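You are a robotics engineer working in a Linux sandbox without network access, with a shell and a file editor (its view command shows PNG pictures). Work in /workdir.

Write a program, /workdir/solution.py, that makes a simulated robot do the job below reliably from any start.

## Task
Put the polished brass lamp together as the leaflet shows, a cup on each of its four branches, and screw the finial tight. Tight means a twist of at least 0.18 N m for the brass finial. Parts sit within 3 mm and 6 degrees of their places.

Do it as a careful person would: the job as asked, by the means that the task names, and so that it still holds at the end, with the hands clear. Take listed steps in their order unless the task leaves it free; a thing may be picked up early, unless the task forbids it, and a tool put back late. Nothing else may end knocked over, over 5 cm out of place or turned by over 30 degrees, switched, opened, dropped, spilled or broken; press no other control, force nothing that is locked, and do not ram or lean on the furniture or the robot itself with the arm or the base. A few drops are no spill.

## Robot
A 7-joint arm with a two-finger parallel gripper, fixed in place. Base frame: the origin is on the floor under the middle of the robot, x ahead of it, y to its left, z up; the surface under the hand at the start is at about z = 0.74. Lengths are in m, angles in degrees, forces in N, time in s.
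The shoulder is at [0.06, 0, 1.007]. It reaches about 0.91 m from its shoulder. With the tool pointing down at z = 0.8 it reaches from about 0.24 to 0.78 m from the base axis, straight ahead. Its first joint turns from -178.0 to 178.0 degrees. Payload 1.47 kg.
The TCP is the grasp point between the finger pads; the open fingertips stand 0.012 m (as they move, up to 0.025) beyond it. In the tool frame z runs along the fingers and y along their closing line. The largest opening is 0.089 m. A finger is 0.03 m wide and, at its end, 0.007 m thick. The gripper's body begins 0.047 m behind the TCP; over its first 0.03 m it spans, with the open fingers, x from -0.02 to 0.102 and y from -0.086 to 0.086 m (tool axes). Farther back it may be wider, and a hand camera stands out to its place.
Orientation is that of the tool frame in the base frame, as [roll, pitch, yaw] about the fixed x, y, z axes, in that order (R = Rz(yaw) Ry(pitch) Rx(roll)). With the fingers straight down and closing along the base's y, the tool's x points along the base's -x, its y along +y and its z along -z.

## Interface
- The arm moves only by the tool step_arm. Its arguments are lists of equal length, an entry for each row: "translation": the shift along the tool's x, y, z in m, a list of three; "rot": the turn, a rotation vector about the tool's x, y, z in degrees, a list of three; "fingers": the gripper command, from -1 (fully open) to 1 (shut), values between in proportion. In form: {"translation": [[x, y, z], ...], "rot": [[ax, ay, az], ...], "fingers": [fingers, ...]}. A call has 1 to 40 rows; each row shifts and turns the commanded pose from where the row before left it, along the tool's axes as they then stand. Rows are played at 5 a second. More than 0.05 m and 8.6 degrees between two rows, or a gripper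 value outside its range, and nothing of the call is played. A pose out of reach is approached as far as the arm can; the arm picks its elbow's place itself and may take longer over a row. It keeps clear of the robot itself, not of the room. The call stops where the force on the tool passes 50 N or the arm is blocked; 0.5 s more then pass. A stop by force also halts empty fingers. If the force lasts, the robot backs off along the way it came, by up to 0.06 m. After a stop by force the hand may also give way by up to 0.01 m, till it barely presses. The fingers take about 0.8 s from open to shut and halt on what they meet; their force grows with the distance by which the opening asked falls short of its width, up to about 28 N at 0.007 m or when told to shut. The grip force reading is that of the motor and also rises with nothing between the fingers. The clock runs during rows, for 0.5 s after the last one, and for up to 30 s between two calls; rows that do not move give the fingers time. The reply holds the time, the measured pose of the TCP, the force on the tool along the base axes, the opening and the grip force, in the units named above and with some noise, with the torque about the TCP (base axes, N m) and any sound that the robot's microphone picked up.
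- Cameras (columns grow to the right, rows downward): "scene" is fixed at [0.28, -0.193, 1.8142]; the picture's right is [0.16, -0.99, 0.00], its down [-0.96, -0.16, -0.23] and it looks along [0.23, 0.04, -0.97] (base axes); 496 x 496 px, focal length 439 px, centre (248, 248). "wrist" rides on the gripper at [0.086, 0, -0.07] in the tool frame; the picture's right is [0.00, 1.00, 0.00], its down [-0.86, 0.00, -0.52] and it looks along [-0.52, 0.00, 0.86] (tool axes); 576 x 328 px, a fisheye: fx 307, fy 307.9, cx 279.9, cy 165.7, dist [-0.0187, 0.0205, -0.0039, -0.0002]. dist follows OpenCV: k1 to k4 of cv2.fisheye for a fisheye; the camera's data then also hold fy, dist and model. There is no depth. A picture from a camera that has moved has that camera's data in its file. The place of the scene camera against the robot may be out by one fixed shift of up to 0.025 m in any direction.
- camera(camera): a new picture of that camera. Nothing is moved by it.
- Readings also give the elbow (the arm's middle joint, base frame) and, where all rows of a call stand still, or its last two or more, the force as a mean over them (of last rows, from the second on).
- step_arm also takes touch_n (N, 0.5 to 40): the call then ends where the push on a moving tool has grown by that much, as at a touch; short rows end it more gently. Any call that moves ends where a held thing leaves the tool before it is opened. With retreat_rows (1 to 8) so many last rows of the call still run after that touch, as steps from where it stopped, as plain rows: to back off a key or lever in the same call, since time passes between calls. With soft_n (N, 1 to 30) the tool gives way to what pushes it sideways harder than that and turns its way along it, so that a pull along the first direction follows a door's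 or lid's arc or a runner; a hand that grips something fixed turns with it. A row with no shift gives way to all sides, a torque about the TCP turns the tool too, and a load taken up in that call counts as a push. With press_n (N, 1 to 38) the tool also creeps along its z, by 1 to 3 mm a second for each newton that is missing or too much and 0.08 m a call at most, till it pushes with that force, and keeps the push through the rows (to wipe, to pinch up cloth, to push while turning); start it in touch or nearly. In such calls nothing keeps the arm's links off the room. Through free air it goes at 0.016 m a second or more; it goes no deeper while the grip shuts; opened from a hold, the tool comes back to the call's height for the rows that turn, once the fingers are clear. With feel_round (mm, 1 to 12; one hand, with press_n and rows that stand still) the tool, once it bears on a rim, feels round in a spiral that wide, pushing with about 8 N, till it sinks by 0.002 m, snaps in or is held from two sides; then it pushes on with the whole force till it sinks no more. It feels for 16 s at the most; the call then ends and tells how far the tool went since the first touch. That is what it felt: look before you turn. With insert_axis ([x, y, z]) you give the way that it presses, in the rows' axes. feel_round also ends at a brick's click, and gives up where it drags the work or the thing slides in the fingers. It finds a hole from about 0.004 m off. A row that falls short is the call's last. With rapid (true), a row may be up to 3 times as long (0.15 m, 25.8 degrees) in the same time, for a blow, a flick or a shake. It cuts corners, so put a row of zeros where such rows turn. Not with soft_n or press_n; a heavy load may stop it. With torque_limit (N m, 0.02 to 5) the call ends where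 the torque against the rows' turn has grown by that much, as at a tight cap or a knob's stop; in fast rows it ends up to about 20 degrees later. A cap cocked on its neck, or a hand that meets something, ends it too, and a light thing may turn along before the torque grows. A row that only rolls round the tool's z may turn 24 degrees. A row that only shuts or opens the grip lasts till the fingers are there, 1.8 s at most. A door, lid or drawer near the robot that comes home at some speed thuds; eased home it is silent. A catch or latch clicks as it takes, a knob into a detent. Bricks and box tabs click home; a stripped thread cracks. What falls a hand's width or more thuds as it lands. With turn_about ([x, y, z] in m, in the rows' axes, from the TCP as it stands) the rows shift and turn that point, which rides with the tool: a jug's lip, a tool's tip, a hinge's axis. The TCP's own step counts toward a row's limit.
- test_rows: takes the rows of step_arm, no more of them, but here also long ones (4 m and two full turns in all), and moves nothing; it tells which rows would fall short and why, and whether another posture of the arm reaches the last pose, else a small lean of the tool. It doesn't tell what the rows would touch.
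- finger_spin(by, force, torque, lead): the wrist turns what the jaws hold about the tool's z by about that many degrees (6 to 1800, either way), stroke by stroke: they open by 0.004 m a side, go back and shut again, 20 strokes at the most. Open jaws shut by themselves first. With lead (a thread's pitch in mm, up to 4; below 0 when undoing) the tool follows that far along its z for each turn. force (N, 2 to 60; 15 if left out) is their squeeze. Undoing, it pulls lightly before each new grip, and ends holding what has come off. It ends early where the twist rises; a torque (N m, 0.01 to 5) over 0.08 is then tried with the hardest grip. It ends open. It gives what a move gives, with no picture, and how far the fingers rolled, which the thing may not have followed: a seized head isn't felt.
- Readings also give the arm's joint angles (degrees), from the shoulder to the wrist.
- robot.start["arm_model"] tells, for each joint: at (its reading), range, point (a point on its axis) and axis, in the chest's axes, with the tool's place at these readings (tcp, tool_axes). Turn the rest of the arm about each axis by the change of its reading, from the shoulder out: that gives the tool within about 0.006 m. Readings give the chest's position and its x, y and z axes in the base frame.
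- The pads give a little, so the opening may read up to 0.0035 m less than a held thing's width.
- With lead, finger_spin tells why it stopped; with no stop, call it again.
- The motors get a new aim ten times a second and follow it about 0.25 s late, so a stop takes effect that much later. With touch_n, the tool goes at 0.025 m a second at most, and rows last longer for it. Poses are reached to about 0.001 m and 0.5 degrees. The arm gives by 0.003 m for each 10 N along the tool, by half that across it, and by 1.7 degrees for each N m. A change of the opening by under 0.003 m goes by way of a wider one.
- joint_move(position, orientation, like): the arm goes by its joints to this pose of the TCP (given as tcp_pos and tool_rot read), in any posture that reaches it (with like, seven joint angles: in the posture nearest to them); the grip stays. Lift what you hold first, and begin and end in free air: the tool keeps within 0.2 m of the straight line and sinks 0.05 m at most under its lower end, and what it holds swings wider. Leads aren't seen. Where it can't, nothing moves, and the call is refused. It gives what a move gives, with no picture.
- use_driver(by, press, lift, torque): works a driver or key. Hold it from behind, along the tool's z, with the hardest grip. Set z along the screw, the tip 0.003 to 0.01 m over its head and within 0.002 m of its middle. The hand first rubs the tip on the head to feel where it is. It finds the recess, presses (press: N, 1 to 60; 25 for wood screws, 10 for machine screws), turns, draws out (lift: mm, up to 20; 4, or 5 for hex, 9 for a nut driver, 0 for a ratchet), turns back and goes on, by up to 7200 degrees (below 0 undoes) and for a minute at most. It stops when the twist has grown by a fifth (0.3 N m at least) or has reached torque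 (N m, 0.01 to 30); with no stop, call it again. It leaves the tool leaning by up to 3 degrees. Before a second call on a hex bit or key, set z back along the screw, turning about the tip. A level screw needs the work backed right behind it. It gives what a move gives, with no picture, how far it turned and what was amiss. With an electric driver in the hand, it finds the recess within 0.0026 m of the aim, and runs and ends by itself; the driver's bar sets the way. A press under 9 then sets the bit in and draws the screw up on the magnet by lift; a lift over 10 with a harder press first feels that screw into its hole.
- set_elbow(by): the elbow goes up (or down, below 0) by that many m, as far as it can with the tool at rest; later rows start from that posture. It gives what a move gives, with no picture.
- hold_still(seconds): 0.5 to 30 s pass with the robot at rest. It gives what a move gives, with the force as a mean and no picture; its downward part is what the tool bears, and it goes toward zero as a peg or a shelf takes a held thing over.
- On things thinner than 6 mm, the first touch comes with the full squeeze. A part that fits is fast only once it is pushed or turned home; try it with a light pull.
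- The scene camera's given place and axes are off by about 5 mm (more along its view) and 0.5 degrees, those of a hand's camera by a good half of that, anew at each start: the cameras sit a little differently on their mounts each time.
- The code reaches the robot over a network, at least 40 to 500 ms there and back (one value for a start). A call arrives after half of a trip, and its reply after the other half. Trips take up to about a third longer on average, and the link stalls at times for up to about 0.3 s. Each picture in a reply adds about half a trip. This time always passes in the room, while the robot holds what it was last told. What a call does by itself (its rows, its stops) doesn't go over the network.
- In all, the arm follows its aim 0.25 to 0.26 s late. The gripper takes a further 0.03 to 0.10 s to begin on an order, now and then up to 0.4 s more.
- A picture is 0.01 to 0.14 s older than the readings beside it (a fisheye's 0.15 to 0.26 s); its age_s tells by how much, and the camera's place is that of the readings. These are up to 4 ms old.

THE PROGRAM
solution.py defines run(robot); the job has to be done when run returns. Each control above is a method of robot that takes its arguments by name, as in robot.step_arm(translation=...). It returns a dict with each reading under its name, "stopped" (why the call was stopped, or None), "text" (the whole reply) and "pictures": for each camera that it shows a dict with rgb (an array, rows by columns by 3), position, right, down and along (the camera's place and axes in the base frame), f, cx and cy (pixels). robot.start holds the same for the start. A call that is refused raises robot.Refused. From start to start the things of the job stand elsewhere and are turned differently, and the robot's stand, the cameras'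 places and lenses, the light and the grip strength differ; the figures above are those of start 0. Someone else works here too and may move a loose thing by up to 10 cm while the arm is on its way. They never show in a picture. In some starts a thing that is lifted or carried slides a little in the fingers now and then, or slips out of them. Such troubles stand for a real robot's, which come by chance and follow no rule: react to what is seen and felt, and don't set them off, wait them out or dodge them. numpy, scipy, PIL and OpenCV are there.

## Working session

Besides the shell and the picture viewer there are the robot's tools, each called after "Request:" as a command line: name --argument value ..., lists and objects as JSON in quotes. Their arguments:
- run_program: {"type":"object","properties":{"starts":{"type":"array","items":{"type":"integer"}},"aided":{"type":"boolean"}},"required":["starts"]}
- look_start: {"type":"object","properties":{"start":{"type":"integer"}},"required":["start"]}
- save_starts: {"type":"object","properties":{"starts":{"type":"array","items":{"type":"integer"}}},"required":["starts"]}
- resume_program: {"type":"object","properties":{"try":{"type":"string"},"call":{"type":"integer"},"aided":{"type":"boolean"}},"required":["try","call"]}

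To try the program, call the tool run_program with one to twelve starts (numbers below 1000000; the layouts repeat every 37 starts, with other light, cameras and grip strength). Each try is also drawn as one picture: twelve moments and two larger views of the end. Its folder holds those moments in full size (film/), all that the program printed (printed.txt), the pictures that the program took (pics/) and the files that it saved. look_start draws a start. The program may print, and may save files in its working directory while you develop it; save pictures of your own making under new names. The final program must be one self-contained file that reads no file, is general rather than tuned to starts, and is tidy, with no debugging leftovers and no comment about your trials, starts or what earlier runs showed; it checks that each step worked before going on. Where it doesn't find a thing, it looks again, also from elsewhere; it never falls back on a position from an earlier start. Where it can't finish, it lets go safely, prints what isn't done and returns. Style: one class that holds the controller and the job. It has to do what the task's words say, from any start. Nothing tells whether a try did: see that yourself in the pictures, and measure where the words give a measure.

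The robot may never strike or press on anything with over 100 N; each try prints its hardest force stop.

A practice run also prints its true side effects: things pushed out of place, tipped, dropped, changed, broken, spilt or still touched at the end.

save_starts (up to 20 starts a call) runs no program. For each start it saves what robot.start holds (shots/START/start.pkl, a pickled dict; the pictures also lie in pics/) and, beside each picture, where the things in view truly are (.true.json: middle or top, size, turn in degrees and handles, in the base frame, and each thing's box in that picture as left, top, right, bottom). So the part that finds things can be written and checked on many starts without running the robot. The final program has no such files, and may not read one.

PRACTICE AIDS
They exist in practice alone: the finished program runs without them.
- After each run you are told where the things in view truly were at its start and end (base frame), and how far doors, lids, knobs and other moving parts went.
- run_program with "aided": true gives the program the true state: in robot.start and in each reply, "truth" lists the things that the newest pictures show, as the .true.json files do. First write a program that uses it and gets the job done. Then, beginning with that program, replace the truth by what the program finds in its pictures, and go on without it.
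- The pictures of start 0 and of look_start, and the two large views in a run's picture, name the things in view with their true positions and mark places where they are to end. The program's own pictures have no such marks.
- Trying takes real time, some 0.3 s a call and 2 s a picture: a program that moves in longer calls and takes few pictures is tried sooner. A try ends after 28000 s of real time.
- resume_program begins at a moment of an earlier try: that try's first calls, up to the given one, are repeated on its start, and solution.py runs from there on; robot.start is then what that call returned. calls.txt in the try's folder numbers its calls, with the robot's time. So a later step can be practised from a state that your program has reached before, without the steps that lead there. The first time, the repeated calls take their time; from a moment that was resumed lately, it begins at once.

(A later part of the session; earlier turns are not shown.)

View /workdir/w/m0.png

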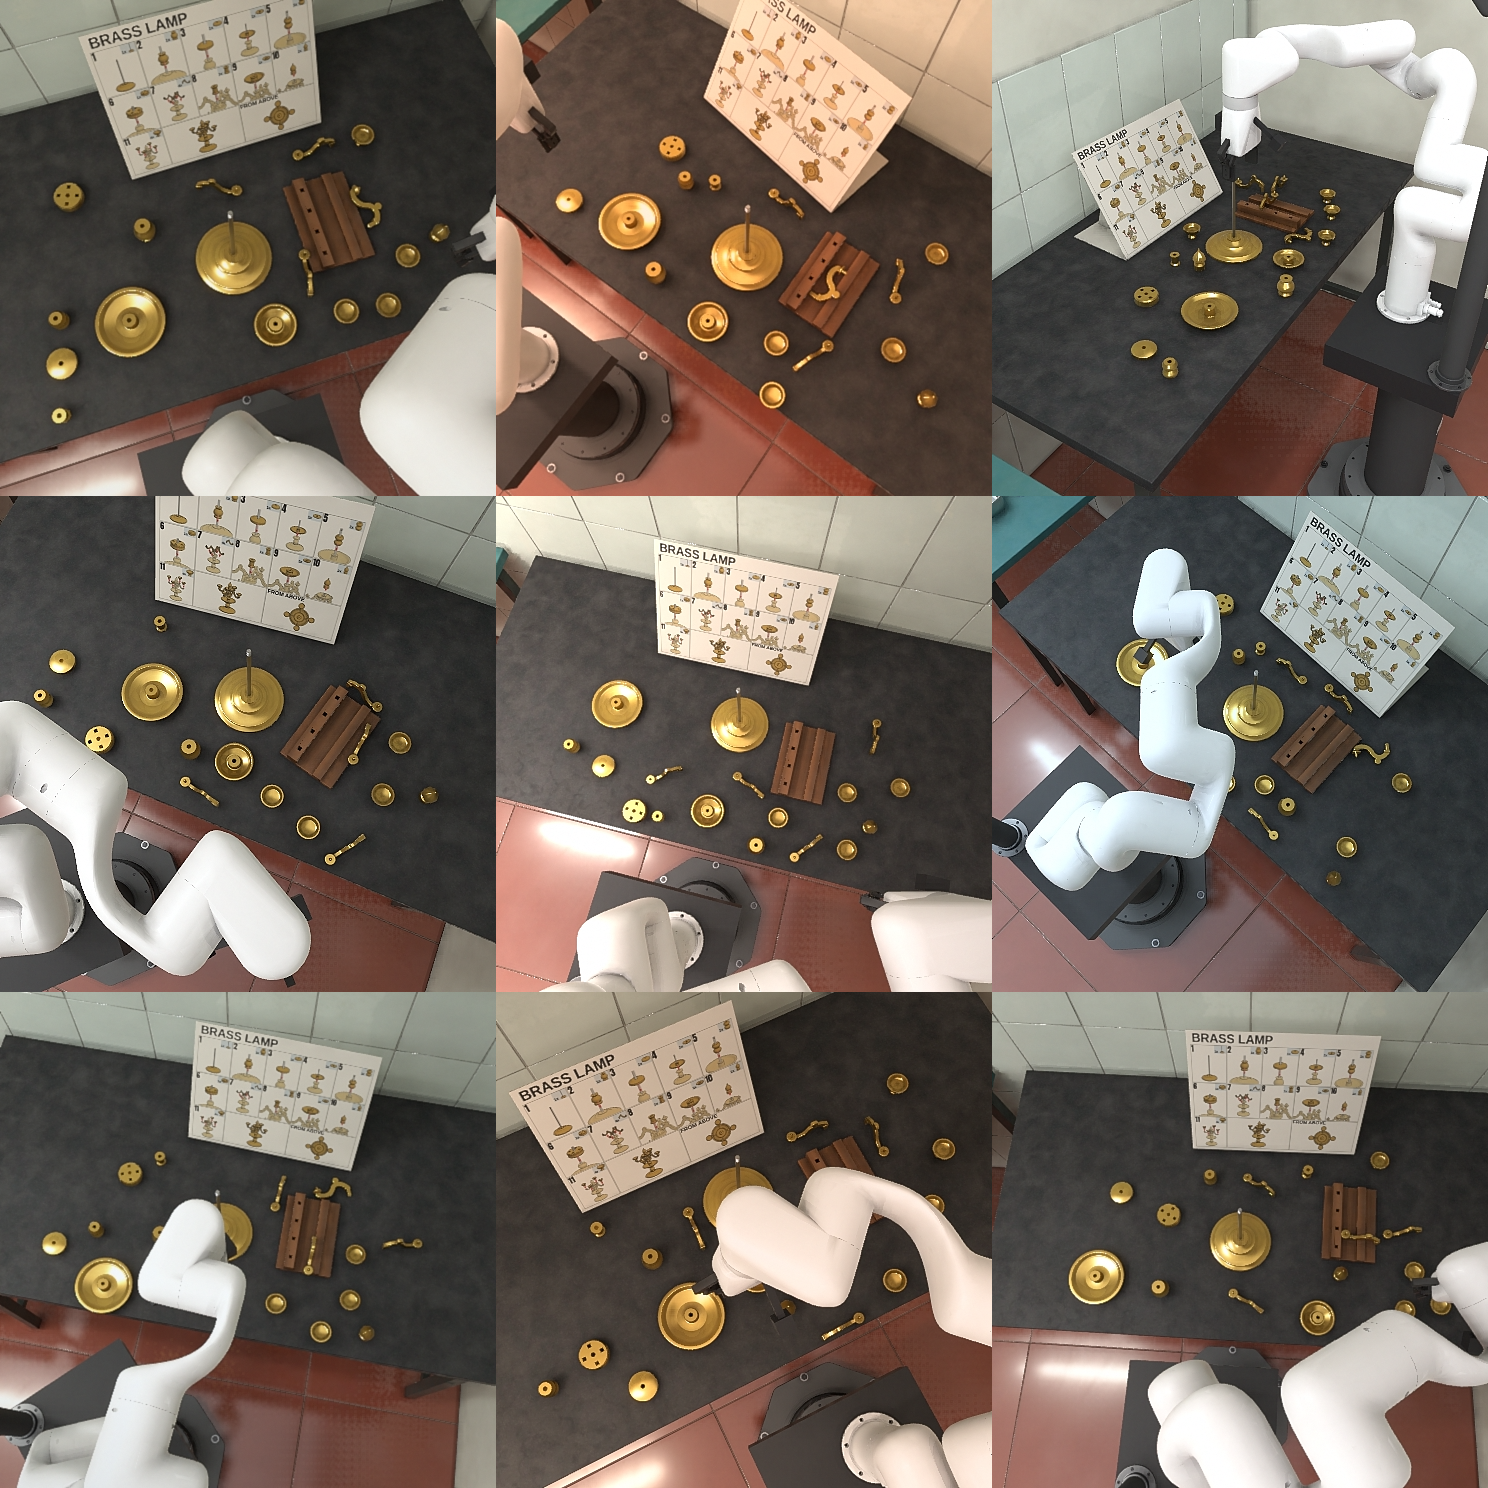

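View /workdir/w/m1.png

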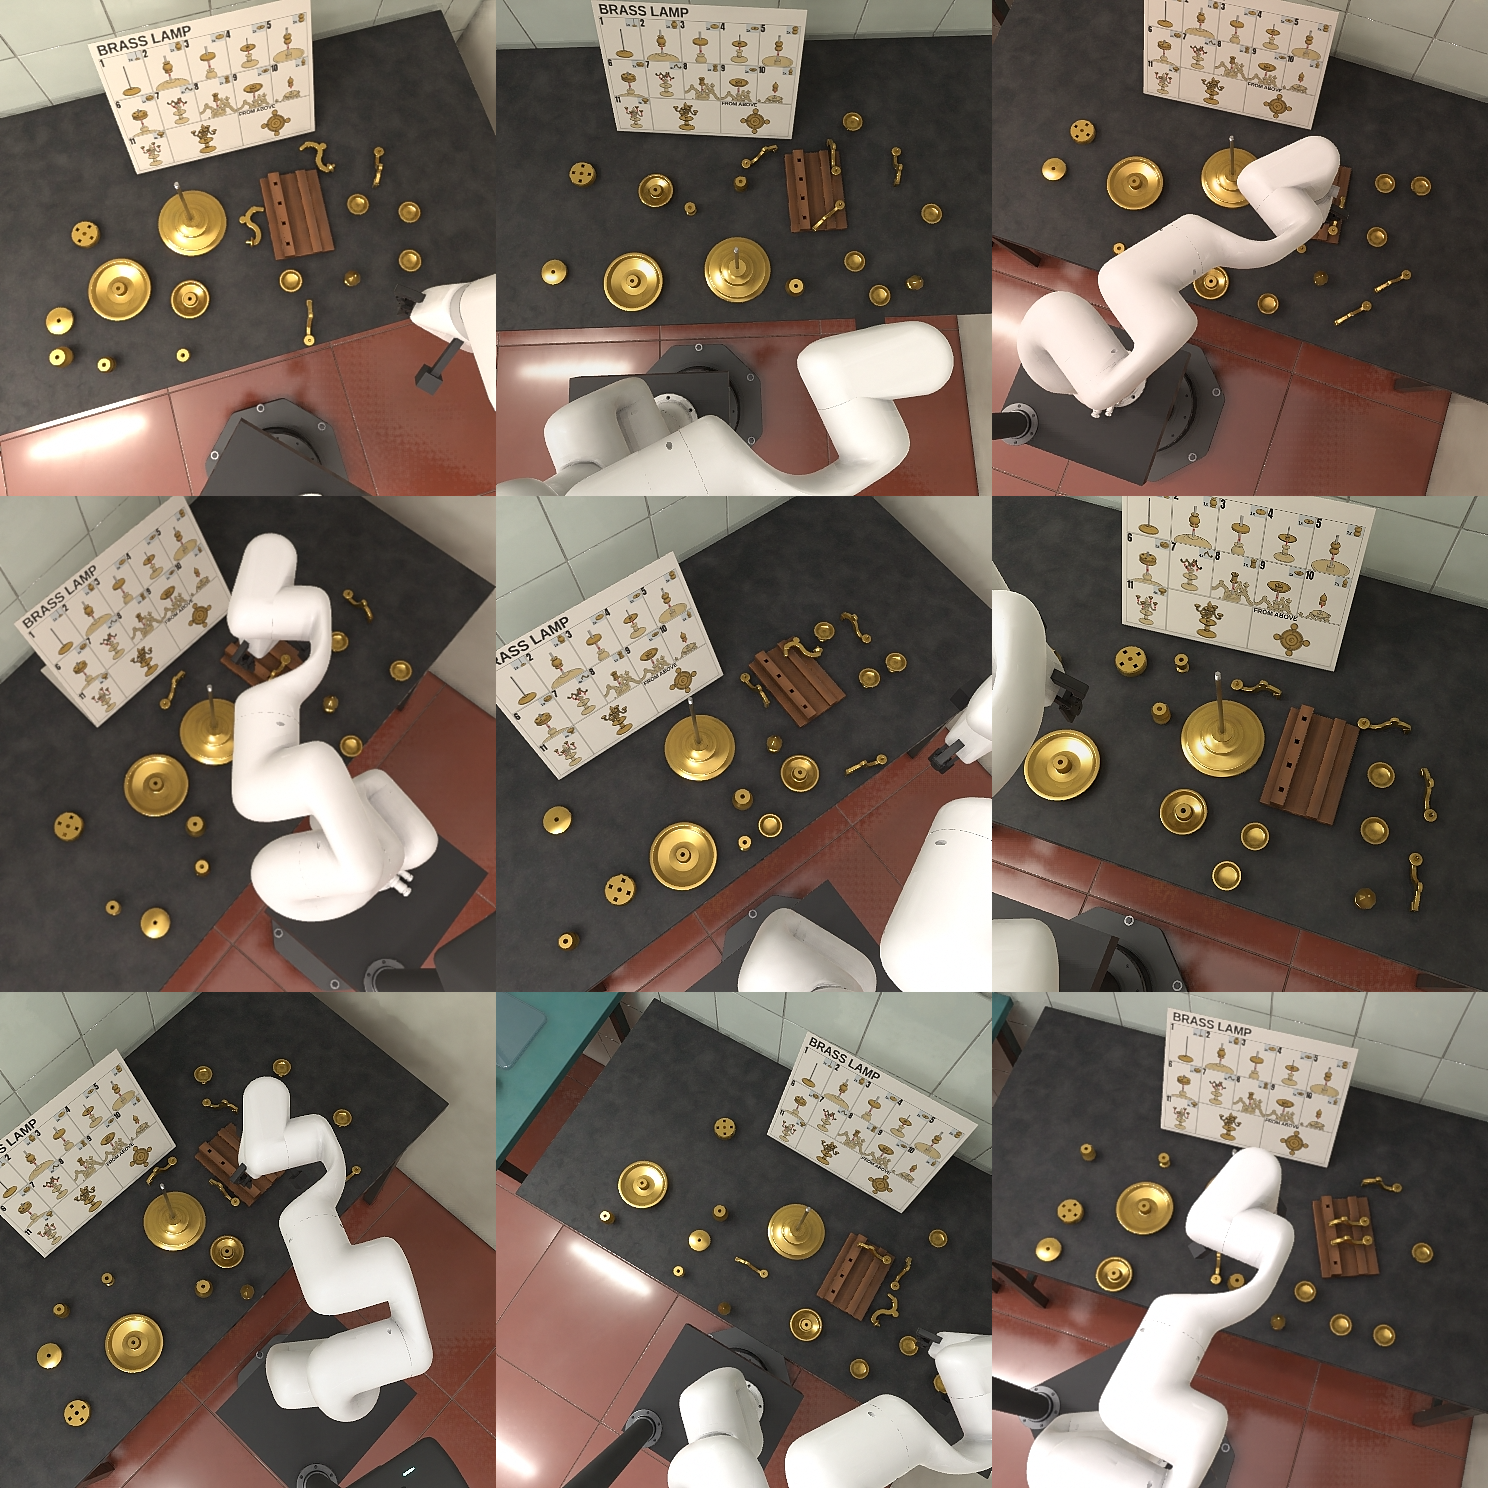

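```bash
cd /workdir; cat > w/tab.py <<'E'
import json, pickle, numpy as np
for s in range(37):
    d=pickle.load(open(f'shots/{s}/start.pkl','rb'))
    th={}
    for c in ('scene','wrist'):
        for t in json.load(open(f'shots/{s}/pics/000_{c}.true.json'))['things']:
            th[(t['name'],tuple(t['centre']))]=t
    p=d['pictures']['scene']
    print(s,'tcp',d['tcp_pos'],d['tool_rot'],'cam',p['position'],p['along'],round(p['f']), 'chest',d['chest position'], d['joint angles'])
    print('    n',len(th), ' | '.join(f"{t['centre']} y{t['yaw']:.0f} t{t['tilt']} z{t['foot_top_z']}" for t in th.values() if t['name']=='lamp branch'))
E
python3 w/tab.py
```

```text
0 tcp [0.2702, -0.374, 1.0717] [180.0, 0.0, -180.0] cam [ 0.28   -0.193   1.8142] [ 0.2291  0.038  -0.9727] 439 chest [-0.0002, -0.0002, 1.0069] [-60.9, -9.8, 0.2, 110.3, 0.0, 79.5, 119.2]
    n 16 [0.483, -0.358, 0.775] y75 t13 z[0.739, 0.811] | [0.329, -0.374, 0.763] y24 t4 z[0.734, 0.793] | [0.557, -0.52, 0.763] y-95 t4 z[0.734, 0.793] | [0.661, -0.416, 0.763] y-173 t4 z[0.734, 0.793]
1 tcp [0.2799, -0.3912, 1.0327] [-180.0, 0.0, 180.0] cam [0.1429 0.0141 1.7708] [ 0.2895 -0.0925 -0.9527] 535 chest [-0.0, -0.0001, 1.0071] [-59.4, -5.8, -1.2, 112.5, -0.1, 73.3, 119.4]
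    n 16 [0.605, -0.069, 0.763] y-115 t4 z[0.734, 0.793] | [0.384, -0.181, 0.763] y-11 t4 z[0.734, 0.793] | [0.631, -0.282, 0.763] y94 t4 z[0.734, 0.793] | [0.485, -0.345, 0.749] y13 t100 z[0.731, 0.768]
2 tcp [0.3692, 0.131, 1.05] [-180.0, 0.0, -179.9] cam [ 0.1849 -0.4518  1.7787] [ 0.3034  0.2166 -0.9279] 511 chest [0.0, -0.0, 1.007] [68.9, -35.8, -34.4, 128.9, -19.5, 82.4, -137.4]
    n 16 [0.619, -0.512, 0.763] y-155 t4 z[0.734, 0.793] | [0.391, -0.454, 0.763] y-21 t4 z[0.734, 0.793] | [0.634, -0.226, 0.763] y83 t4 z[0.734, 0.793] | [0.536, -0.407, 0.76] y-4 t76 z[0.743, 0.778]
3 tcp [0.4526, 0.0974, 1.0471] [180.0, 0.0, -180.0] cam [-0.2652  1.2611  1.7858] [ 0.4244 -0.7056 -0.5674] 681 chest [0.0001, -0.0001, 1.0069] [94.3, -39.7, -59.8, 116.7, -33.5, 86.6, -136.3]
    n 16 [0.576, -0.333, 0.763] y-87 t4 z[0.734, 0.793] | [0.399, -0.122, 0.748] y67 t90 z[0.735, 0.762] | [0.541, -0.205, 0.78] y-89 t0 z[0.754, 0.806] | [0.652, -0.287, 0.763] y8 t4 z[0.734, 0.793]
4 tcp [0.4388, -0.1486, 0.9933] [-180.0, 0.0, -179.9] cam [ 0.435  -0.081   1.7768] [ 0.1     0.2391 -0.9658] 503 chest [0.0001, -0.0, 1.0069] [-107.9, -48.6, 65.4, 122.9, 43.2, 84.4, 122.1]
    n 16 [0.41, 0.109, 0.763] y122 t4 z[0.734, 0.793] | [0.635, -0.109, 0.763] y-169 t4 z[0.734, 0.793] | [0.812, 0.167, 0.763] y-66 t4 z[0.734, 0.793] | [0.754, 0.072, 0.773] y-139 t4 z[0.744, 0.803]
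5 tcp [0.2632, -0.3738, 1.0652] [-180.0, 0.0, -180.0] cam [ 0.2949 -0.1057  1.7952] [ 0.2417  0.0605 -0.9685] 413 chest [-0.0001, 0.0002, 1.0069] [-61.6, -10.4, 0.1, 112.0, 0.0, 78.4, 118.5]
    n 16 [0.334, -0.247, 0.763] y141 t4 z[0.734, 0.793] | [0.448, -0.077, 0.763] y64 t4 z[0.734, 0.793] | [0.649, -0.362, 0.763] y0 t4 z[0.734, 0.793] | [0.424, 0.135, 0.763] y125 t4 z[0.734, 0.793]
6 tcp [0.4479, 0.1168, 0.9881] [180.0, 0.0, 180.0] cam [ 0.1101 -0.352   2.1012] [ 0.2293  0.2111 -0.9502] 577 chest [0.0001, -0.0002, 1.0069] [95.3, -38.2, -64.1, 125.0, -34.9, 76.8, -133.9]
    n 16 [0.315, -0.247, 0.763] y-95 t4 z[0.734, 0.793] | [0.677, -0.179, 0.763] y81 t4 z[0.734, 0.793] | [0.655, -0.044, 0.763] y-89 t4 z[0.734, 0.793] | [0.621, -0.327, 0.748] y133 t90 z[0.735, 0.762]
7 tcp [0.3689, 0.1317, 1.0745] [-180.0, 0.0, -180.0] cam [ 0.2454 -0.1362  2.1341] [ 0.1881  0.2701 -0.9443] 606 chest [0.0002, -0.0002, 1.0068] [67.9, -34.8, -32.4, 124.8, -17.9, 85.7, -138.3]
    n 16 [0.633, 0.121, 0.773] y-136 t4 z[0.744, 0.803] | [0.784, 0.237, 0.748] y155 t90 z[0.735, 0.762] | [0.833, 0.022, 0.763] y-30 t4 z[0.734, 0.793] | [0.667, 0.296, 0.763] y-141 t4 z[0.734, 0.793]
8 tcp [0.407, 0.0918, 1.078] [-180.0, 0.0, -180.0] cam [0.252  0.1788 1.9214] [ 0.2151 -0.1059 -0.9708] 584 chest [-0.0001, -0.0001, 1.007] [86.4, -43.3, -48.4, 119.3, -30.9, 92.3, -134.3]
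    n 16 [0.606, -0.307, 0.763] y177 t4 z[0.734, 0.793] | [0.285, -0.051, 0.763] y-88 t4 z[0.734, 0.793] | [0.682, -0.181, 0.763] y84 t4 z[0.734, 0.793] | [0.596, 0.124, 0.763] y-3 t4 z[0.734, 0.793]
9 tcp [0.3171, -0.4023, 1.0236] [180.0, 0.0, -180.0] cam [ 0.1657 -0.037   1.8283] [ 0.2526  0.0132 -0.9675] 454 chest [0.0001, 0.0002, 1.007] [-57.3, -0.2, -0.2, 107.8, 0.0, 72.4, 122.5]
    n 16 [0.312, -0.046, 0.763] y60 t4 z[0.734, 0.793] | [0.481, -0.313, 0.776] y80 t1 z[0.749, 0.802] | [0.607, -0.062, 0.763] y58 t4 z[0.734, 0.793] | [0.504, -0.419, 0.763] y100 t4 z[0.734, 0.793]
10 tcp [0.4608, 0.0443, 1.0335] [180.0, 0.0, 179.9] cam [0.2655 0.2463 1.7794] [ 0.2003  0.1105 -0.9735] 478 chest [-0.0001, 0.0, 1.0071] [89.6, -44.0, -61.1, 118.5, -37.5, 87.2, -140.7]
    n 16 [0.403, 0.189, 0.763] y-152 t4 z[0.734, 0.793] | [0.526, 0.397, 0.748] y-154 t90 z[0.735, 0.762] | [0.787, 0.217, 0.763] y21 t4 z[0.734, 0.793] | [0.751, 0.34, 0.748] y-112 t90 z[0.735, 0.762]
11 tcp [0.2034, -0.3408, 1.0509] [180.0, 0.0, -180.0] cam [ 0.2336 -0.1609  1.8271] [ 0.1967 -0.0042 -0.9805] 477 chest [0.0001, 0.0002, 1.0072] [-65.5, -21.3, -1.4, 124.2, -0.5, 77.0, 113.3]
    n 16 [0.62, -0.54, 0.763] y-5 t4 z[0.734, 0.793] | [0.655, -0.219, 0.763] y117 t4 z[0.734, 0.793] | [0.644, -0.39, 0.77] y-174 t5 z[0.74, 0.8] | [0.5, -0.368, 0.779] y-49 t4 z[0.75, 0.809]
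12 tcp [0.464, -0.2644, 1.0224] [180.0, 0.0, 180.0] cam [ 0.0981 -0.2624  2.1959] [ 0.2252  0.0746 -0.9715] 639 chest [-0.0001, -0.0001, 1.0069] [-29.7, 0.9, -3.5, 106.8, 0.1, 72.4, 146.8]
    n 16 [0.479, -0.261, 0.763] y-110 t4 z[0.734, 0.793] | [0.459, -0.514, 0.763] y-44 t4 z[0.734, 0.793] | [0.361, -0.449, 0.763] y-43 t4 z[0.734, 0.793] | [0.564, -0.351, 0.773] y-180 t4 z[0.744, 0.803]
13 tcp [0.4486, -0.115, 1.0197] [180.0, 0.0, -179.9] cam [0.1269 0.3316 2.0953] [ 0.2053 -0.2424 -0.9482] 665 chest [0.0001, 0.0, 1.0069] [-102.0, -46.6, 62.8, 119.8, 40.3, 87.0, 128.6]
    n 16 [0.612, -0.011, 0.763] y103 t4 z[0.734, 0.793] | [0.433, -0.44, 0.763] y-13 t4 z[0.734, 0.793] | [0.462, -0.184, 0.778] y-82 t2 z[0.75, 0.806] | [0.411, -0.136, 0.77] y87 t19 z[0.73, 0.81]
14 tcp [0.1972, -0.3508, 1.0715] [-180.0, 0.0, -180.0] cam [0.1595 0.0872 1.8134] [ 0.2763 -0.2067 -0.9386] 525 chest [-0.0002, -0.0, 1.0071] [-67.6, -19.8, -0.8, 119.7, -0.3, 80.2, 111.6]
    n 16 [0.592, -0.408, 0.757] y-125 t92 z[0.737, 0.778] | [0.562, -0.54, 0.763] y-178 t4 z[0.734, 0.793] | [0.574, -0.257, 0.763] y1 t4 z[0.734, 0.793] | [0.295, -0.34, 0.763] y-105 t4 z[0.734, 0.793]
15 tcp [0.3915, -0.0045, 1.0746] [-180.0, 0.0, -179.9] cam [ 0.1607 -0.3611  1.7419] [ 0.3642  0.1229 -0.9232] 595 chest [-0.0, -0.0001, 1.007] [54.1, -39.9, -38.1, 124.8, -23.3, 88.7, -156.3]
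    n 16 [0.396, -0.565, 0.763] y10 t4 z[0.734, 0.793] | [0.645, -0.213, 0.763] y94 t4 z[0.734, 0.793] | [0.647, -0.453, 0.763] y100 t4 z[0.734, 0.793] | [0.545, -0.553, 0.763] y-160 t4 z[0.734, 0.793]
16 tcp [0.42, -0.1941, 1.0262] [180.0, 0.0, -180.0] cam [0.1049 0.1886 2.1766] [ 0.1935 -0.199  -0.9607] 615 chest [0.0001, 0.0001, 1.0071] [-40.4, -13.6, 10.8, 121.2, 2.7, 72.2, 149.3]
    n 16 [0.662, -0.1, 0.763] y-90 t4 z[0.734, 0.793] | [0.321, -0.399, 0.763] y-94 t4 z[0.734, 0.793] | [0.51, -0.166, 0.763] y-177 t4 z[0.734, 0.793] | [0.683, -0.325, 0.763] y28 t4 z[0.734, 0.793]
17 tcp [0.3914, -0.2752, 0.998] [180.0, 0.0, -179.9] cam [0.2523 0.0923 1.8767] [ 0.1567  0.0925 -0.9833] 432 chest [0.0, -0.0001, 1.0069] [-41.8, -8.5, 1.9, 121.0, 0.3, 67.5, 140.0]
    n 16 [0.551, -0.195, 0.763] y-180 t4 z[0.734, 0.793] | [0.372, 0.144, 0.763] y-88 t4 z[0.734, 0.793] | [0.444, -0.209, 0.748] y168 t90 z[0.735, 0.762] | [0.559, -0.107, 0.78] y-90 t0 z[0.754, 0.806]
18 tcp [0.4037, 0.1893, 1.0736] [180.0, 0.0, -180.0] cam [ 0.2017 -0.1269  2.103 ] [ 0.1616  0.307  -0.9379] 622 chest [0.0, 0.0001, 1.0071] [66.0, -20.1, -30.8, 116.4, -10.3, 81.1, -141.7]
    n 16 [0.374, 0.272, 0.763] y-125 t4 z[0.734, 0.793] | [0.663, 0.174, 0.78] y-23 t0 z[0.754, 0.806] | [0.681, 0.217, 0.78] y-23 t0 z[0.754, 0.806] | [0.807, 0.266, 0.763] y-37 t4 z[0.734, 0.793]
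19 tcp [0.4406, -0.1423, 1.0258] [-180.0, 0.0, -179.9] cam [0.0555 0.2767 2.1427] [ 0.2519 -0.2501 -0.9349] 630 chest [0.0002, -0.0001, 1.0067] [-104.7, -44.3, 62.4, 119.0, 38.3, 86.4, 126.2]
    n 16 [0.667, -0.209, 0.763] y-74 t4 z[0.734, 0.793] | [0.328, -0.236, 0.763] y-22 t4 z[0.734, 0.793] | [0.672, -0.313, 0.763] y32 t4 z[0.734, 0.793] | [0.663, 0.056, 0.763] y62 t4 z[0.734, 0.793]
20 tcp [0.4255, 0.0847, 1.0362] [-180.0, 0.0, 180.0] cam [0.2891 0.1855 1.853 ] [ 0.1902 -0.1915 -0.9629] 433 chest [0.0002, -0.0001, 1.0068] [86.4, -42.5, -54.0, 123.5, -33.2, 85.7, -136.2]
    n 16 [0.284, -0.125, 0.763] y88 t4 z[0.734, 0.793] | [0.301, -0.233, 0.763] y-71 t4 z[0.734, 0.793] | [0.308, -0.018, 0.763] y88 t4 z[0.734, 0.793] | [0.644, -0.309, 0.751] y-107 t105 z[0.73, 0.772]
21 tcp [0.2781, -0.2373, 1.0721] [-180.0, 0.0, -180.0] cam [ 0.2797 -0.2876  1.8335] [ 0.1177  0.0393 -0.9923] 466 chest [0.0, 0.0, 1.0069] [-46.4, -30.5, -0.8, 127.9, -0.4, 82.6, 132.9]
    n 16 [0.434, -0.391, 0.773] y-167 t5 z[0.742, 0.803] | [0.56, -0.277, 0.763] y-171 t4 z[0.734, 0.793] | [0.556, -0.445, 0.77] y165 t5 z[0.74, 0.8] | [0.68, -0.494, 0.763] y114 t4 z[0.734, 0.793]
22 tcp [0.2967, -0.4409, 1.0492] [180.0, 0.0, -180.0] cam [ 0.2501 -0.0825  1.8055] [ 0.1571 -0.0601 -0.9858] 511 chest [0.0001, -0.0, 1.0069] [-60.7, 4.1, -1.1, 98.6, 0.1, 77.3, 118.1]
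    n 16 [0.482, -0.337, 0.779] y14 t4 z[0.75, 0.809] | [0.663, -0.269, 0.763] y-108 t4 z[0.734, 0.793] | [0.371, -0.103, 0.763] y117 t4 z[0.734, 0.793] | [0.603, -0.387, 0.763] y170 t4 z[0.734, 0.793]
23 tcp [0.3044, -0.2648, 1.006] [-180.0, 0.0, -180.0] cam [0.2663 0.1518 1.8176] [ 0.2776 -0.1814 -0.9434] 531 chest [0.0, 0.0001, 1.0071] [-46.0, -22.5, -1.1, 132.6, -0.4, 69.9, 133.1]
    n 16 [0.522, -0.279, 0.763] y-1 t4 z[0.734, 0.793] | [0.706, -0.197, 0.767] y60 t12 z[0.731, 0.802] | [0.515, -0.377, 0.763] y125 t4 z[0.734, 0.793] | [0.616, -0.429, 0.763] y-80 t4 z[0.734, 0.793]
24 tcp [0.3825, -0.0349, 1.0776] [-180.0, 0.0, 180.0] cam [0.2032 0.0162 2.1581] [ 0.1671  0.1876 -0.9679] 582 chest [-0.0001, -0.0001, 1.007] [70.5, -55.3, -45.1, 123.4, -36.2, 99.8, -146.4]
    n 16 [0.622, 0.386, 0.763] y-54 t4 z[0.734, 0.793] | [0.824, 0.14, 0.763] y69 t4 z[0.734, 0.793] | [0.685, -0.038, 0.763] y-32 t4 z[0.734, 0.793] | [0.715, 0.041, 0.763] y-39 t4 z[0.734, 0.793]
25 tcp [0.4531, 0.2826, 1.0383] [180.0, 0.0, 180.0] cam [ 0.2971 -0.295   1.7609] [ 0.2128  0.223  -0.9513] 507 chest [-0.0, -0.0, 1.0069] [33.2, 0.9, 2.6, 104.1, 0.0, 75.0, -144.2]
    n 16 [0.433, -0.154, 0.763] y12 t4 z[0.734, 0.793] | [0.362, -0.308, 0.763] y-85 t4 z[0.734, 0.793] | [0.596, -0.133, 0.78] y-79 t0 z[0.754, 0.806] | [0.696, -0.103, 0.748] y-81 t90 z[0.735, 0.762]
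26 tcp [0.4465, -0.0031, 1.0017] [-180.0, 0.0, -180.0] cam [0.2762 0.3571 1.8643] [ 0.2301 -0.1238 -0.9653] 491 chest [0.0001, -0.0, 1.007] [80.0, -47.3, -60.6, 125.7, -40.1, 84.1, -145.3]
    n 16 [0.528, 0.116, 0.773] y-179 t4 z[0.744, 0.803] | [0.528, -0.042, 0.769] y90 t4 z[0.74, 0.798] | [0.565, 0.047, 0.78] y-89 t0 z[0.754, 0.806] | [0.64, 0.051, 0.767] y-21 t12 z[0.731, 0.802]
27 tcp [0.1261, 0.3612, 1.0674] [-180.0, 0.0, -180.0] cam [0.2759 0.0764 1.8056] [ 0.1628  0.2162 -0.9627] 432 chest [-0.0001, 0.0001, 1.007] [78.4, -21.7, 1.0, 121.9, 0.4, 79.8, -100.8]
    n 16 [0.42, 0.292, 0.763] y138 t4 z[0.734, 0.793] | [0.763, 0.239, 0.763] y-48 t4 z[0.734, 0.793] | [0.664, 0.091, 0.752] y-112 t100 z[0.734, 0.769] | [0.656, 0.29, 0.753] y-172 t97 z[0.736, 0.77]
28 tcp [0.2242, -0.2866, 1.0015] [179.9, 0.1, -180.0] cam [0.1992 0.1328 1.8151] [ 0.2593 -0.1726 -0.9502] 471 chest [-0.0001, -0.0001, 1.007] [-60.8, -28.6, 0.5, 138.1, 0.3, 70.6, 119.5]
    n 16 [0.348, -0.304, 0.763] y2 t4 z[0.734, 0.793] | [0.373, -0.22, 0.763] y178 t4 z[0.734, 0.793] | [0.662, -0.387, 0.763] y121 t4 z[0.734, 0.793] | [0.61, -0.28, 0.77] y-157 t5 z[0.74, 0.8]
29 tcp [0.4541, 0.0908, 1.0374] [180.0, 0.0, 180.0] cam [ 0.2494 -0.2484  1.8744] [ 0.1379  0.0405 -0.9896] 381 chest [0.0001, -0.0, 1.0071] [94.1, -40.9, -60.6, 118.1, -34.9, 85.9, -136.3]
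    n 16 [0.294, -0.216, 0.763] y-88 t4 z[0.734, 0.793] | [0.594, -0.29, 0.776] y101 t14 z[0.739, 0.813] | [0.311, -0.466, 0.763] y-142 t4 z[0.734, 0.793] | [0.464, -0.157, 0.763] y177 t4 z[0.734, 0.793]
30 tcp [0.2453, -0.3082, 1.0857] [-180.0, 0.0, -180.0] cam [ 0.2397 -0.2128  1.8605] [ 0.2054 -0.0331 -0.9781] 435 chest [-0.0001, -0.0001, 1.0068] [-57.1, -22.9, -1.5, 119.9, -0.6, 83.0, 121.5]
    n 16 [0.468, -0.542, 0.763] y-80 t4 z[0.734, 0.793] | [0.541, -0.308, 0.748] y-180 t90 z[0.735, 0.762] | [0.619, -0.505, 0.763] y13 t4 z[0.734, 0.793] | [0.526, -0.437, 0.779] y21 t4 z[0.75, 0.809]
31 tcp [0.4132, -0.236, 1.0514] [180.0, 0.0, -180.0] cam [-0.0291 -0.2404  2.1242] [ 0.3181  0.127  -0.9395] 635 chest [-0.0, -0.0, 1.007] [-42.7, -10.7, 8.1, 114.4, 1.5, 76.3, 144.9]
    n 16 [0.631, -0.165, 0.763] y5 t4 z[0.734, 0.793] | [0.503, -0.264, 0.773] y49 t4 z[0.744, 0.803] | [0.476, -0.17, 0.763] y9 t4 z[0.734, 0.793] | [0.668, -0.325, 0.763] y66 t4 z[0.734, 0.793]
32 tcp [0.2933, 0.4271, 1.0344] [-180.0, 0.0, -180.0] cam [0.2386 0.0811 2.163 ] [ 0.1951  0.1434 -0.9702] 617 chest [0.0001, 0.0002, 1.0069] [57.8, 1.4, 3.6, 104.2, -0.1, 74.4, -118.6]
    n 16 [0.75, 0.198, 0.763] y-75 t4 z[0.734, 0.793] | [0.549, 0.207, 0.778] y-33 t11 z[0.75, 0.806] | [0.278, 0.323, 0.763] y134 t4 z[0.734, 0.793] | [0.705, 0.325, 0.763] y-59 t4 z[0.734, 0.793]
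33 tcp [0.321, -0.3576, 1.0155] [-180.0, 0.0, 180.0] cam [0.1741 0.3369 2.0974] [ 0.2137 -0.2197 -0.9519] 681 chest [0.0001, -0.0001, 1.007] [-52.2, -6.7, -1.6, 116.3, -0.2, 70.4, 126.2]
    n 16 [0.382, -0.229, 0.763] y30 t4 z[0.734, 0.793] | [0.397, -0.402, 0.763] y-5 t4 z[0.734, 0.793] | [0.654, -0.166, 0.754] y-174 t90 z[0.735, 0.773] | [0.46, -0.106, 0.763] y-143 t4 z[0.734, 0.793]
34 tcp [0.3573, 0.1293, 1.0604] [180.0, 0.0, -180.0] cam [0.2538 0.1508 1.8573] [ 0.1768  0.0622 -0.9823] 421 chest [0.0, -0.0, 1.0069] [62.7, -35.8, -28.7, 129.0, -16.4, 83.6, -139.4]
    n 16 [0.318, 0.354, 0.763] y-150 t4 z[0.734, 0.793] | [0.425, 0.03, 0.767] y-138 t12 z[0.731, 0.802] | [0.355, 0.127, 0.763] y82 t4 z[0.734, 0.793] | [0.548, 0.058, 0.775] y94 t7 z[0.746, 0.804]
35 tcp [0.1747, -0.3351, 1.0239] [-180.0, 0.0, -179.9] cam [0.1121 0.0832 1.7923] [ 0.278  -0.1609 -0.947 ] 520 chest [-0.0, 0.0, 1.0072] [-71.7, -24.2, 0.5, 131.0, 0.2, 73.2, 108.6]
    n 16 [0.509, 0.151, 0.763] y75 t4 z[0.734, 0.793] | [0.247, -0.25, 0.763] y101 t4 z[0.734, 0.793] | [0.539, -0.385, 0.763] y-168 t4 z[0.734, 0.793] | [0.494, -0.288, 0.773] y-71 t4 z[0.743, 0.803]
36 tcp [0.4333, -0.3124, 1.0543] [-180.0, 0.0, -179.9] cam [0.2505 0.0884 1.7484] [ 0.2548 -0.2656 -0.9298] 504 chest [-0.0, -0.0001, 1.0069] [-37.2, 1.3, -2.8, 101.0, 0.1, 77.6, 140.0]
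    n 16 [0.465, -0.575, 0.763] y-72 t4 z[0.734, 0.793] | [0.405, -0.393, 0.763] y132 t4 z[0.734, 0.793] | [0.698, -0.396, 0.763] y-17 t4 z[0.734, 0.793] | [0.64, -0.122, 0.763] y83 t4 z[0.734, 0.793]
```

```bash
cd /workdir; cat > w/tab2.py <<'E'
import json, pickle, numpy as np, collections
A=collections.defaultdict(list)
for s in range(37):
    th={}
    for c in ('scene','wrist'):
        for t in json.load(open(f'shots/{s}/pics/000_{c}.true.json'))['things']:
            th[(t['name'],tuple(t['centre']))]=t
    for t in th.values(): A[t['name']].append((s,t))
for n,l in A.items():
    c=np.array([t['centre'] for s,t in l]); r=np.hypot(c[:,0]-.06,c[:,1])
    print(n,len(l),set(tuple(t['size']) for s,t in l),'min',c.min(0),'max',c.max(0),'r',r.min().round(3),r.max().round(3),'tilts',sorted(set(t['tilt'] for s,t in l)), set(k for s,t in l for k in t))
print([(s,t['centre'],t['foot_top_z']) for s,t in A['lamp foot']])
E
python3 w/tab2.py
```

```text
lamp foot 37 {(0.15, 0.15, 0.245)} min [ 0.389 -0.227  0.862] max [0.61  0.515 0.862] r 0.365 0.66 tilts [0] {'centre', 'tilt', 'foot_top_z', 'name', 'box', 'yaw', 'size'}
vase stem 37 {(0.044, 0.044, 0.046)} min [ 0.092 -0.481  0.763] max [0.615 0.596 0.763] r 0.24 0.599 tilts [0] {'centre', 'tilt', 'foot_top_z', 'name', 'box', 'yaw', 'size'}
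brass collar 37 {(0.056, 0.056, 0.016)} min [0.047 0.037 0.748] max [0.641 0.688 0.748] r 0.347 0.858 tilts [0] {'centre', 'tilt', 'foot_top_z', 'name', 'box', 'yaw', 'size'}
large oil dish 37 {(0.132, 0.132, 0.026)} min [ 0.198 -0.013  0.753] max [0.627 0.698 0.753] r 0.25 0.721 tilts [0] {'centre', 'tilt', 'foot_top_z', 'name', 'box', 'yaw', 'size'}
beaded stem 37 {(0.035, 0.035, 0.038)} min [ 0.12  -0.172  0.759] max [0.717 0.765 0.759] r 0.286 0.854 tilts [0] {'centre', 'tilt', 'foot_top_z', 'name', 'box', 'yaw', 'size'}
branch ring 37 {(0.056, 0.056, 0.02)} min [0.098 0.019 0.75 ] max [0.741 0.709 0.75 ] r 0.315 0.768 tilts [0] {'centre', 'tilt', 'foot_top_z', 'name', 'box', 'yaw', 'size'}
slim stem 37 {(0.024, 0.024, 0.03)} min [ 0.218 -0.227  0.755] max [0.68  0.566 0.755] r 0.257 0.69 tilts [0] {'centre', 'tilt', 'foot_top_z', 'name', 'box', 'yaw', 'size'}
small oil dish 37 {(0.08, 0.08, 0.02)} min [ 0.157 -0.295  0.75 ] max [0.58 0.43 0.75] r 0.26 0.521 tilts [0] {'centre', 'tilt', 'foot_top_z', 'name', 'box', 'yaw', 'size'}
lamp branch 148 {(0.093, 0.021, 0.052)} min [ 0.247 -0.575  0.748] max [0.833 0.397 0.78 ] r 0.231 0.793 tilts [0, 1, 2, 4, 5, 7, 11, 12, 13, 14, 19, 76, 90, 92, 97, 100, 105] {'centre', 'tilt', 'foot_top_z', 'name', 'box', 'yaw', 'size'}
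oil cup 148 {(0.045, 0.045, 0.029)} min [ 0.237 -0.665  0.754] max [0.831 0.328 0.754] r 0.212 0.853 tilts [0] {'centre', 'tilt', 'foot_top_z', 'name', 'box', 'yaw', 'size'}
[(0, [0.565, -0.113, 0.862], [0.74, 0.985]), (1, [0.458, -0.054, 0.862], [0.74, 0.985]), (2, [0.487, -0.227, 0.862], [0.74, 0.985]), (3, [0.53, 0.0, 0.862], [0.74, 0.985]), (4, [0.582, 0.259, 0.862], [0.74, 0.985]), (5, [0.601, -0.017, 0.862], [0.74, 0.985]), (6, [0.51, -0.044, 0.862], [0.74, 0.985]), (7, [0.497, 0.297, 0.862], [0.74, 0.985]), (8, [0.61, 0.016, 0.862], [0.74, 0.985]), (9, [0.462, -0.024, 0.862], [0.74, 0.985]), (10, [0.472, 0.515, 0.862], [0.74, 0.985]), (11, [0.389, -0.158, 0.862], [0.74, 0.985]), (12, [0.582, -0.089, 0.862], [0.74, 0.985]), (13, [0.483, -0.001, 0.862], [0.74, 0.985]), (14, [0.537, -0.084, 0.862], [0.74, 0.985]), (15, [0.539, -0.186, 0.862], [0.74, 0.985]), (16, [0.549, -0.033, 0.862], [0.74, 0.985]), (17, [0.514, 0.091, 0.862], [0.74, 0.985]), (18, [0.484, 0.402, 0.862], [0.74, 0.985]), (19, [0.534, 0.005, 0.862], [0.74, 0.985]), (20, [0.537, -0.079, 0.862], [0.74, 0.985]), (21, [0.444, -0.07, 0.862], [0.74, 0.985]), (22, [0.541, -0.114, 0.862], [0.74, 0.985]), (23, [0.555, 0.01, 0.862], [0.74, 0.985]), (24, [0.449, 0.312, 0.862], [0.74, 0.985]), (25, [0.577, 0.075, 0.862], [0.74, 0.985]), (26, [0.556, 0.25, 0.862], [0.74, 0.985]), (27, [0.497, 0.386, 0.862], [0.74, 0.985]), (28, [0.574, -0.029, 0.862], [0.74, 0.985]), (29, [0.591, -0.011, 0.862], [0.74, 0.985]), (30, [0.528, -0.085, 0.862], [0.74, 0.985]), (31, [0.552, -0.029, 0.862], [0.74, 0.985]), (32, [0.459, 0.362, 0.862], [0.74, 0.985]), (33, [0.515, 0.032, 0.862], [0.74, 0.985]), (34, [0.474, 0.293, 0.862], [0.74, 0.985]), (35, [0.512, -0.059, 0.862], [0.74, 0.985]), (36, [0.517, -0.147, 0.862], [0.74, 0.985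])]
```

```bash
cd /workdir; cat > solution.py <<'E'
import numpy as np, time
from scipy.spatial.transform import Rotation as Rot
def show(tag,r):
    print('---',tag,{k:(list(v) if k=='pictures' else None) for k,v in r.items()}); print(r['text'])
def run(robot):
    print([a for a in dir(robot) if not a.startswith('_')])
    print(robot.start.keys()); print(robot.start.get('truth'))
    t=time.time()
    r=robot.step_arm(translation=[[-0.03,0.0,0]]*3,rot=[[0,0,0]]*3,fingers=[-1]*3); show('step',r); print(time.time()-t)
    r=robot.camera(camera='wrist'); show('cam',r); print(time.time()-t)
    r=robot.hold_still(seconds=0.5); show('hold',r); print(time.time()-t)
    r=robot.test_rows(translation=[[-0.6,0,0]],rot=[[0,0,0]],fingers=[-1]); show('test',r); print(r); print(time.time()-t)
    r=robot.step_arm(translation=[[0,0.0,0]]*3,rot=[[0,0,0]]*3,fingers=[0]*3); show('step',r); print(time.time()-t)
    r=robot.step_arm(translation=[[0,0.0,0]],rot=[[0,0,0]],fingers=[1]); show('step',r); print(time.time()-t)
    r=robot.camera(camera='wrist'); show('cam',r); print(time.time()-t)
    r=robot.joint_move(position=[0.4,-0.1,1.1],orientation=[180,0,180]); show('jm',r); print(time.time()-t)
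    r=robot.set_elbow(by=0.05); show('elbow',r); print(time.time()-t)
    r=robot.camera(camera='scene'); show('cam',r); print(time.time()-t)
E
```

```text
(no output)
```

Request:
run_program --starts '[0]' --aided true

```text
start 0: the program ran to its end; ended at 9 s after 10 calls; force stops 0; side effects: none; picture: runs/003_start0/film.png
truly, at the start (base frame, m): lamp foot middle [0.565, -0.113, 0.862], turned 6.0 degrees; vase stem middle [0.372, -0.004, 0.763], turned 115.0 degrees; brass collar middle [0.53, 0.318, 0.748], turned 135.0 degrees; large oil dish middle [0.482, 0.152, 0.753], turned 179.0 degrees; beaded stem middle [0.627, 0.103, 0.759], turned 6.0 degrees; branch ring middle [0.578, 0.019, 0.75], turned 3.0 degrees; slim stem middle [0.339, 0.248, 0.755], turned 84.0 degrees; small oil dish middle [0.405, -0.126, 0.75], turned -136.0 degrees; lamp branch middle [0.483, -0.358, 0.775], turned 75.0 degrees; oil cup middle [0.48, -0.495, 0.754], turned 174.0 degrees; lamp branch middle [0.329, -0.374, 0.763], turned 24.0 degrees; oil cup middle [0.3, -0.218, 0.754], turned -91.0 degrees; lamp branch middle [0.557, -0.52, 0.763], turned -95.0 degrees; oil cup middle [0.383, -0.25, 0.754], turned 68.0 degrees; lamp branch middle [0.661, -0.416, 0.763], turned -173.0 degrees; oil cup middle [0.369, -0.492, 0.754], turned 74.0 degrees
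truly, at the end (base frame, m): lamp foot middle [0.565, -0.113, 0.862], turned 6.0 degrees; vase stem middle [0.372, -0.004, 0.763], turned 115.0 degrees; brass collar middle [0.53, 0.318, 0.748], turned 135.0 degrees; large oil dish middle [0.482, 0.152, 0.753], turned 179.0 degrees; beaded stem middle [0.627, 0.103, 0.759], turned 6.0 degrees; branch ring middle [0.578, 0.019, 0.75], turned 3.0 degrees; slim stem middle [0.339, 0.248, 0.755], turned 84.0 degrees; small oil dish middle [0.405, -0.126, 0.75], turned -136.0 degrees; lamp branch middle [0.483, -0.358, 0.775], turned 75.0 degrees; oil cup middle [0.48, -0.495, 0.754], turned 174.0 degrees; lamp branch middle [0.329, -0.374, 0.763], turned 24.0 degrees; oil cup middle [0.3, -0.218, 0.754], turned -91.0 degrees; lamp branch middle [0.557, -0.52, 0.763], turned -95.0 degrees; oil cup middle [0.383, -0.25, 0.754], turned 68.0 degrees; lamp branch middle [0.661, -0.416, 0.763], turned -173.0 degrees; oil cup middle [0.369, -0.492, 0.754], turned 74.0 degrees
 None, 'tcp_pos': None, 'tool_rot': None, 'contact_force': None, 'mean force': None, 'wrist_torque': None, 'grip_width': None, 'finger_force': None, 'joint angles': None, 'elbow': None, "joints allow a turn about the tool's z of": None, 'chest position': None, 'chest axes': None, 'truth': None, 'pictures': []}
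t: 5.9
tcp_pos: [0.3595, -0.3736, 1.0707]
tool_rot: [180.0, 0.0, -179.9]
contact_force: [-0.5, -0.6, 0.1]
mean force: [-0.07, 0.1, -0.05]
wrist_torque: [0.0, 0.01, -0.04]
grip_width: 0.0
finger_force: 22.9
joint angles: [-56.0, -0.1, 4.7, 100.0, 0.0, 80.1, 128.7]
elbow: [0.092, -0.0403, 1.2988]
joints allow a turn about the tool's z of: [40.0, -300.0]
chest position: [-0.0002, -0.0002, 1.0069]
chest axes: [[1.0, 0.0, 0.0], [0.0, 1.0, 0.0], [0.0, 0.0, 1.0]]
7.046351909637451
--- cam {'stopped': None, 'text': None, 'taken': None, 'truth': None, 'pictures': ['wrist']}
taken
9.426122665405273
--- jm {'stopped': None, 'text': None, 't': None, 'tcp_pos': None, 'tool_rot': None, 'contact_force': None, 'wrist_torque': None, 'grip_width': None, 'finger_force': None, 'joint angles': None, 'elbow': None, 'chest position': None, 'chest axes': None, 'truth': None, 'pictures': []}
t: 7.6
tcp_pos: [0.3993, -0.0988, 1.0994]
tool_rot: [180.0, 0.1, -179.9]
contact_force: [-0.2, 0.1, -0.5]
wrist_torque: [-0.02, -0.02, -0.02]
grip_width: 0.0
finger_force: 22.7
joint angles: [-64.6, -31.2, 35.1, 117.7, 17.4, 88.7, 145.9]
elbow: [0.0389, 0.1173, 1.2816]
chest position: [-0.0002, -0.0001, 1.0069]
chest axes: [[1.0, 0.0001, 0.0], [-0.0001, 1.0, 0.0], [0.0, 0.0, 1.0]]
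10.768803596496582
--- elbow {'stopped': None, 'text': None, 't': None, 'tcp_pos': None, 'tool_rot': None, 'contact_force': None, 'wrist_torque': None, 'grip_width': None, 'finger_force': None, 'joint angles': None, 'elbow': None, 'out of reach, approached as far as the arm can': None, 'chest position': None, 'chest axes': None, 'truth': None, 'pictures': []}
t: 9.1
tcp_pos: [0.4, -0.1001, 1.1001]
tool_rot: [-179.9, 0.0, -179.9]
contact_force: [-0.1, 0.2, -0.7]
wrist_torque: [-0.02, 0.04, 0.0]
grip_width: 0.0
finger_force: 22.6
joint angles: [-32.3, -24.3, 12.3, 118.1, 5.0, 85.7, 158.4]
elbow: [0.0041, 0.0497, 1.2951]
out of reach, approached as far as the arm can: row 1
chest position: [-0.0002, -0.0002, 1.0069]
chest axes: [[1.0, 0.0, 0.0], [0.0, 1.0, 0.0], [0.0, 0.0, 1.0]]
11.992511510848999
--- cam {'stopped': None, 'text': None, 'taken': None, 'truth': None, 'pictures': ['scene']}
taken
13.234720945358276
```

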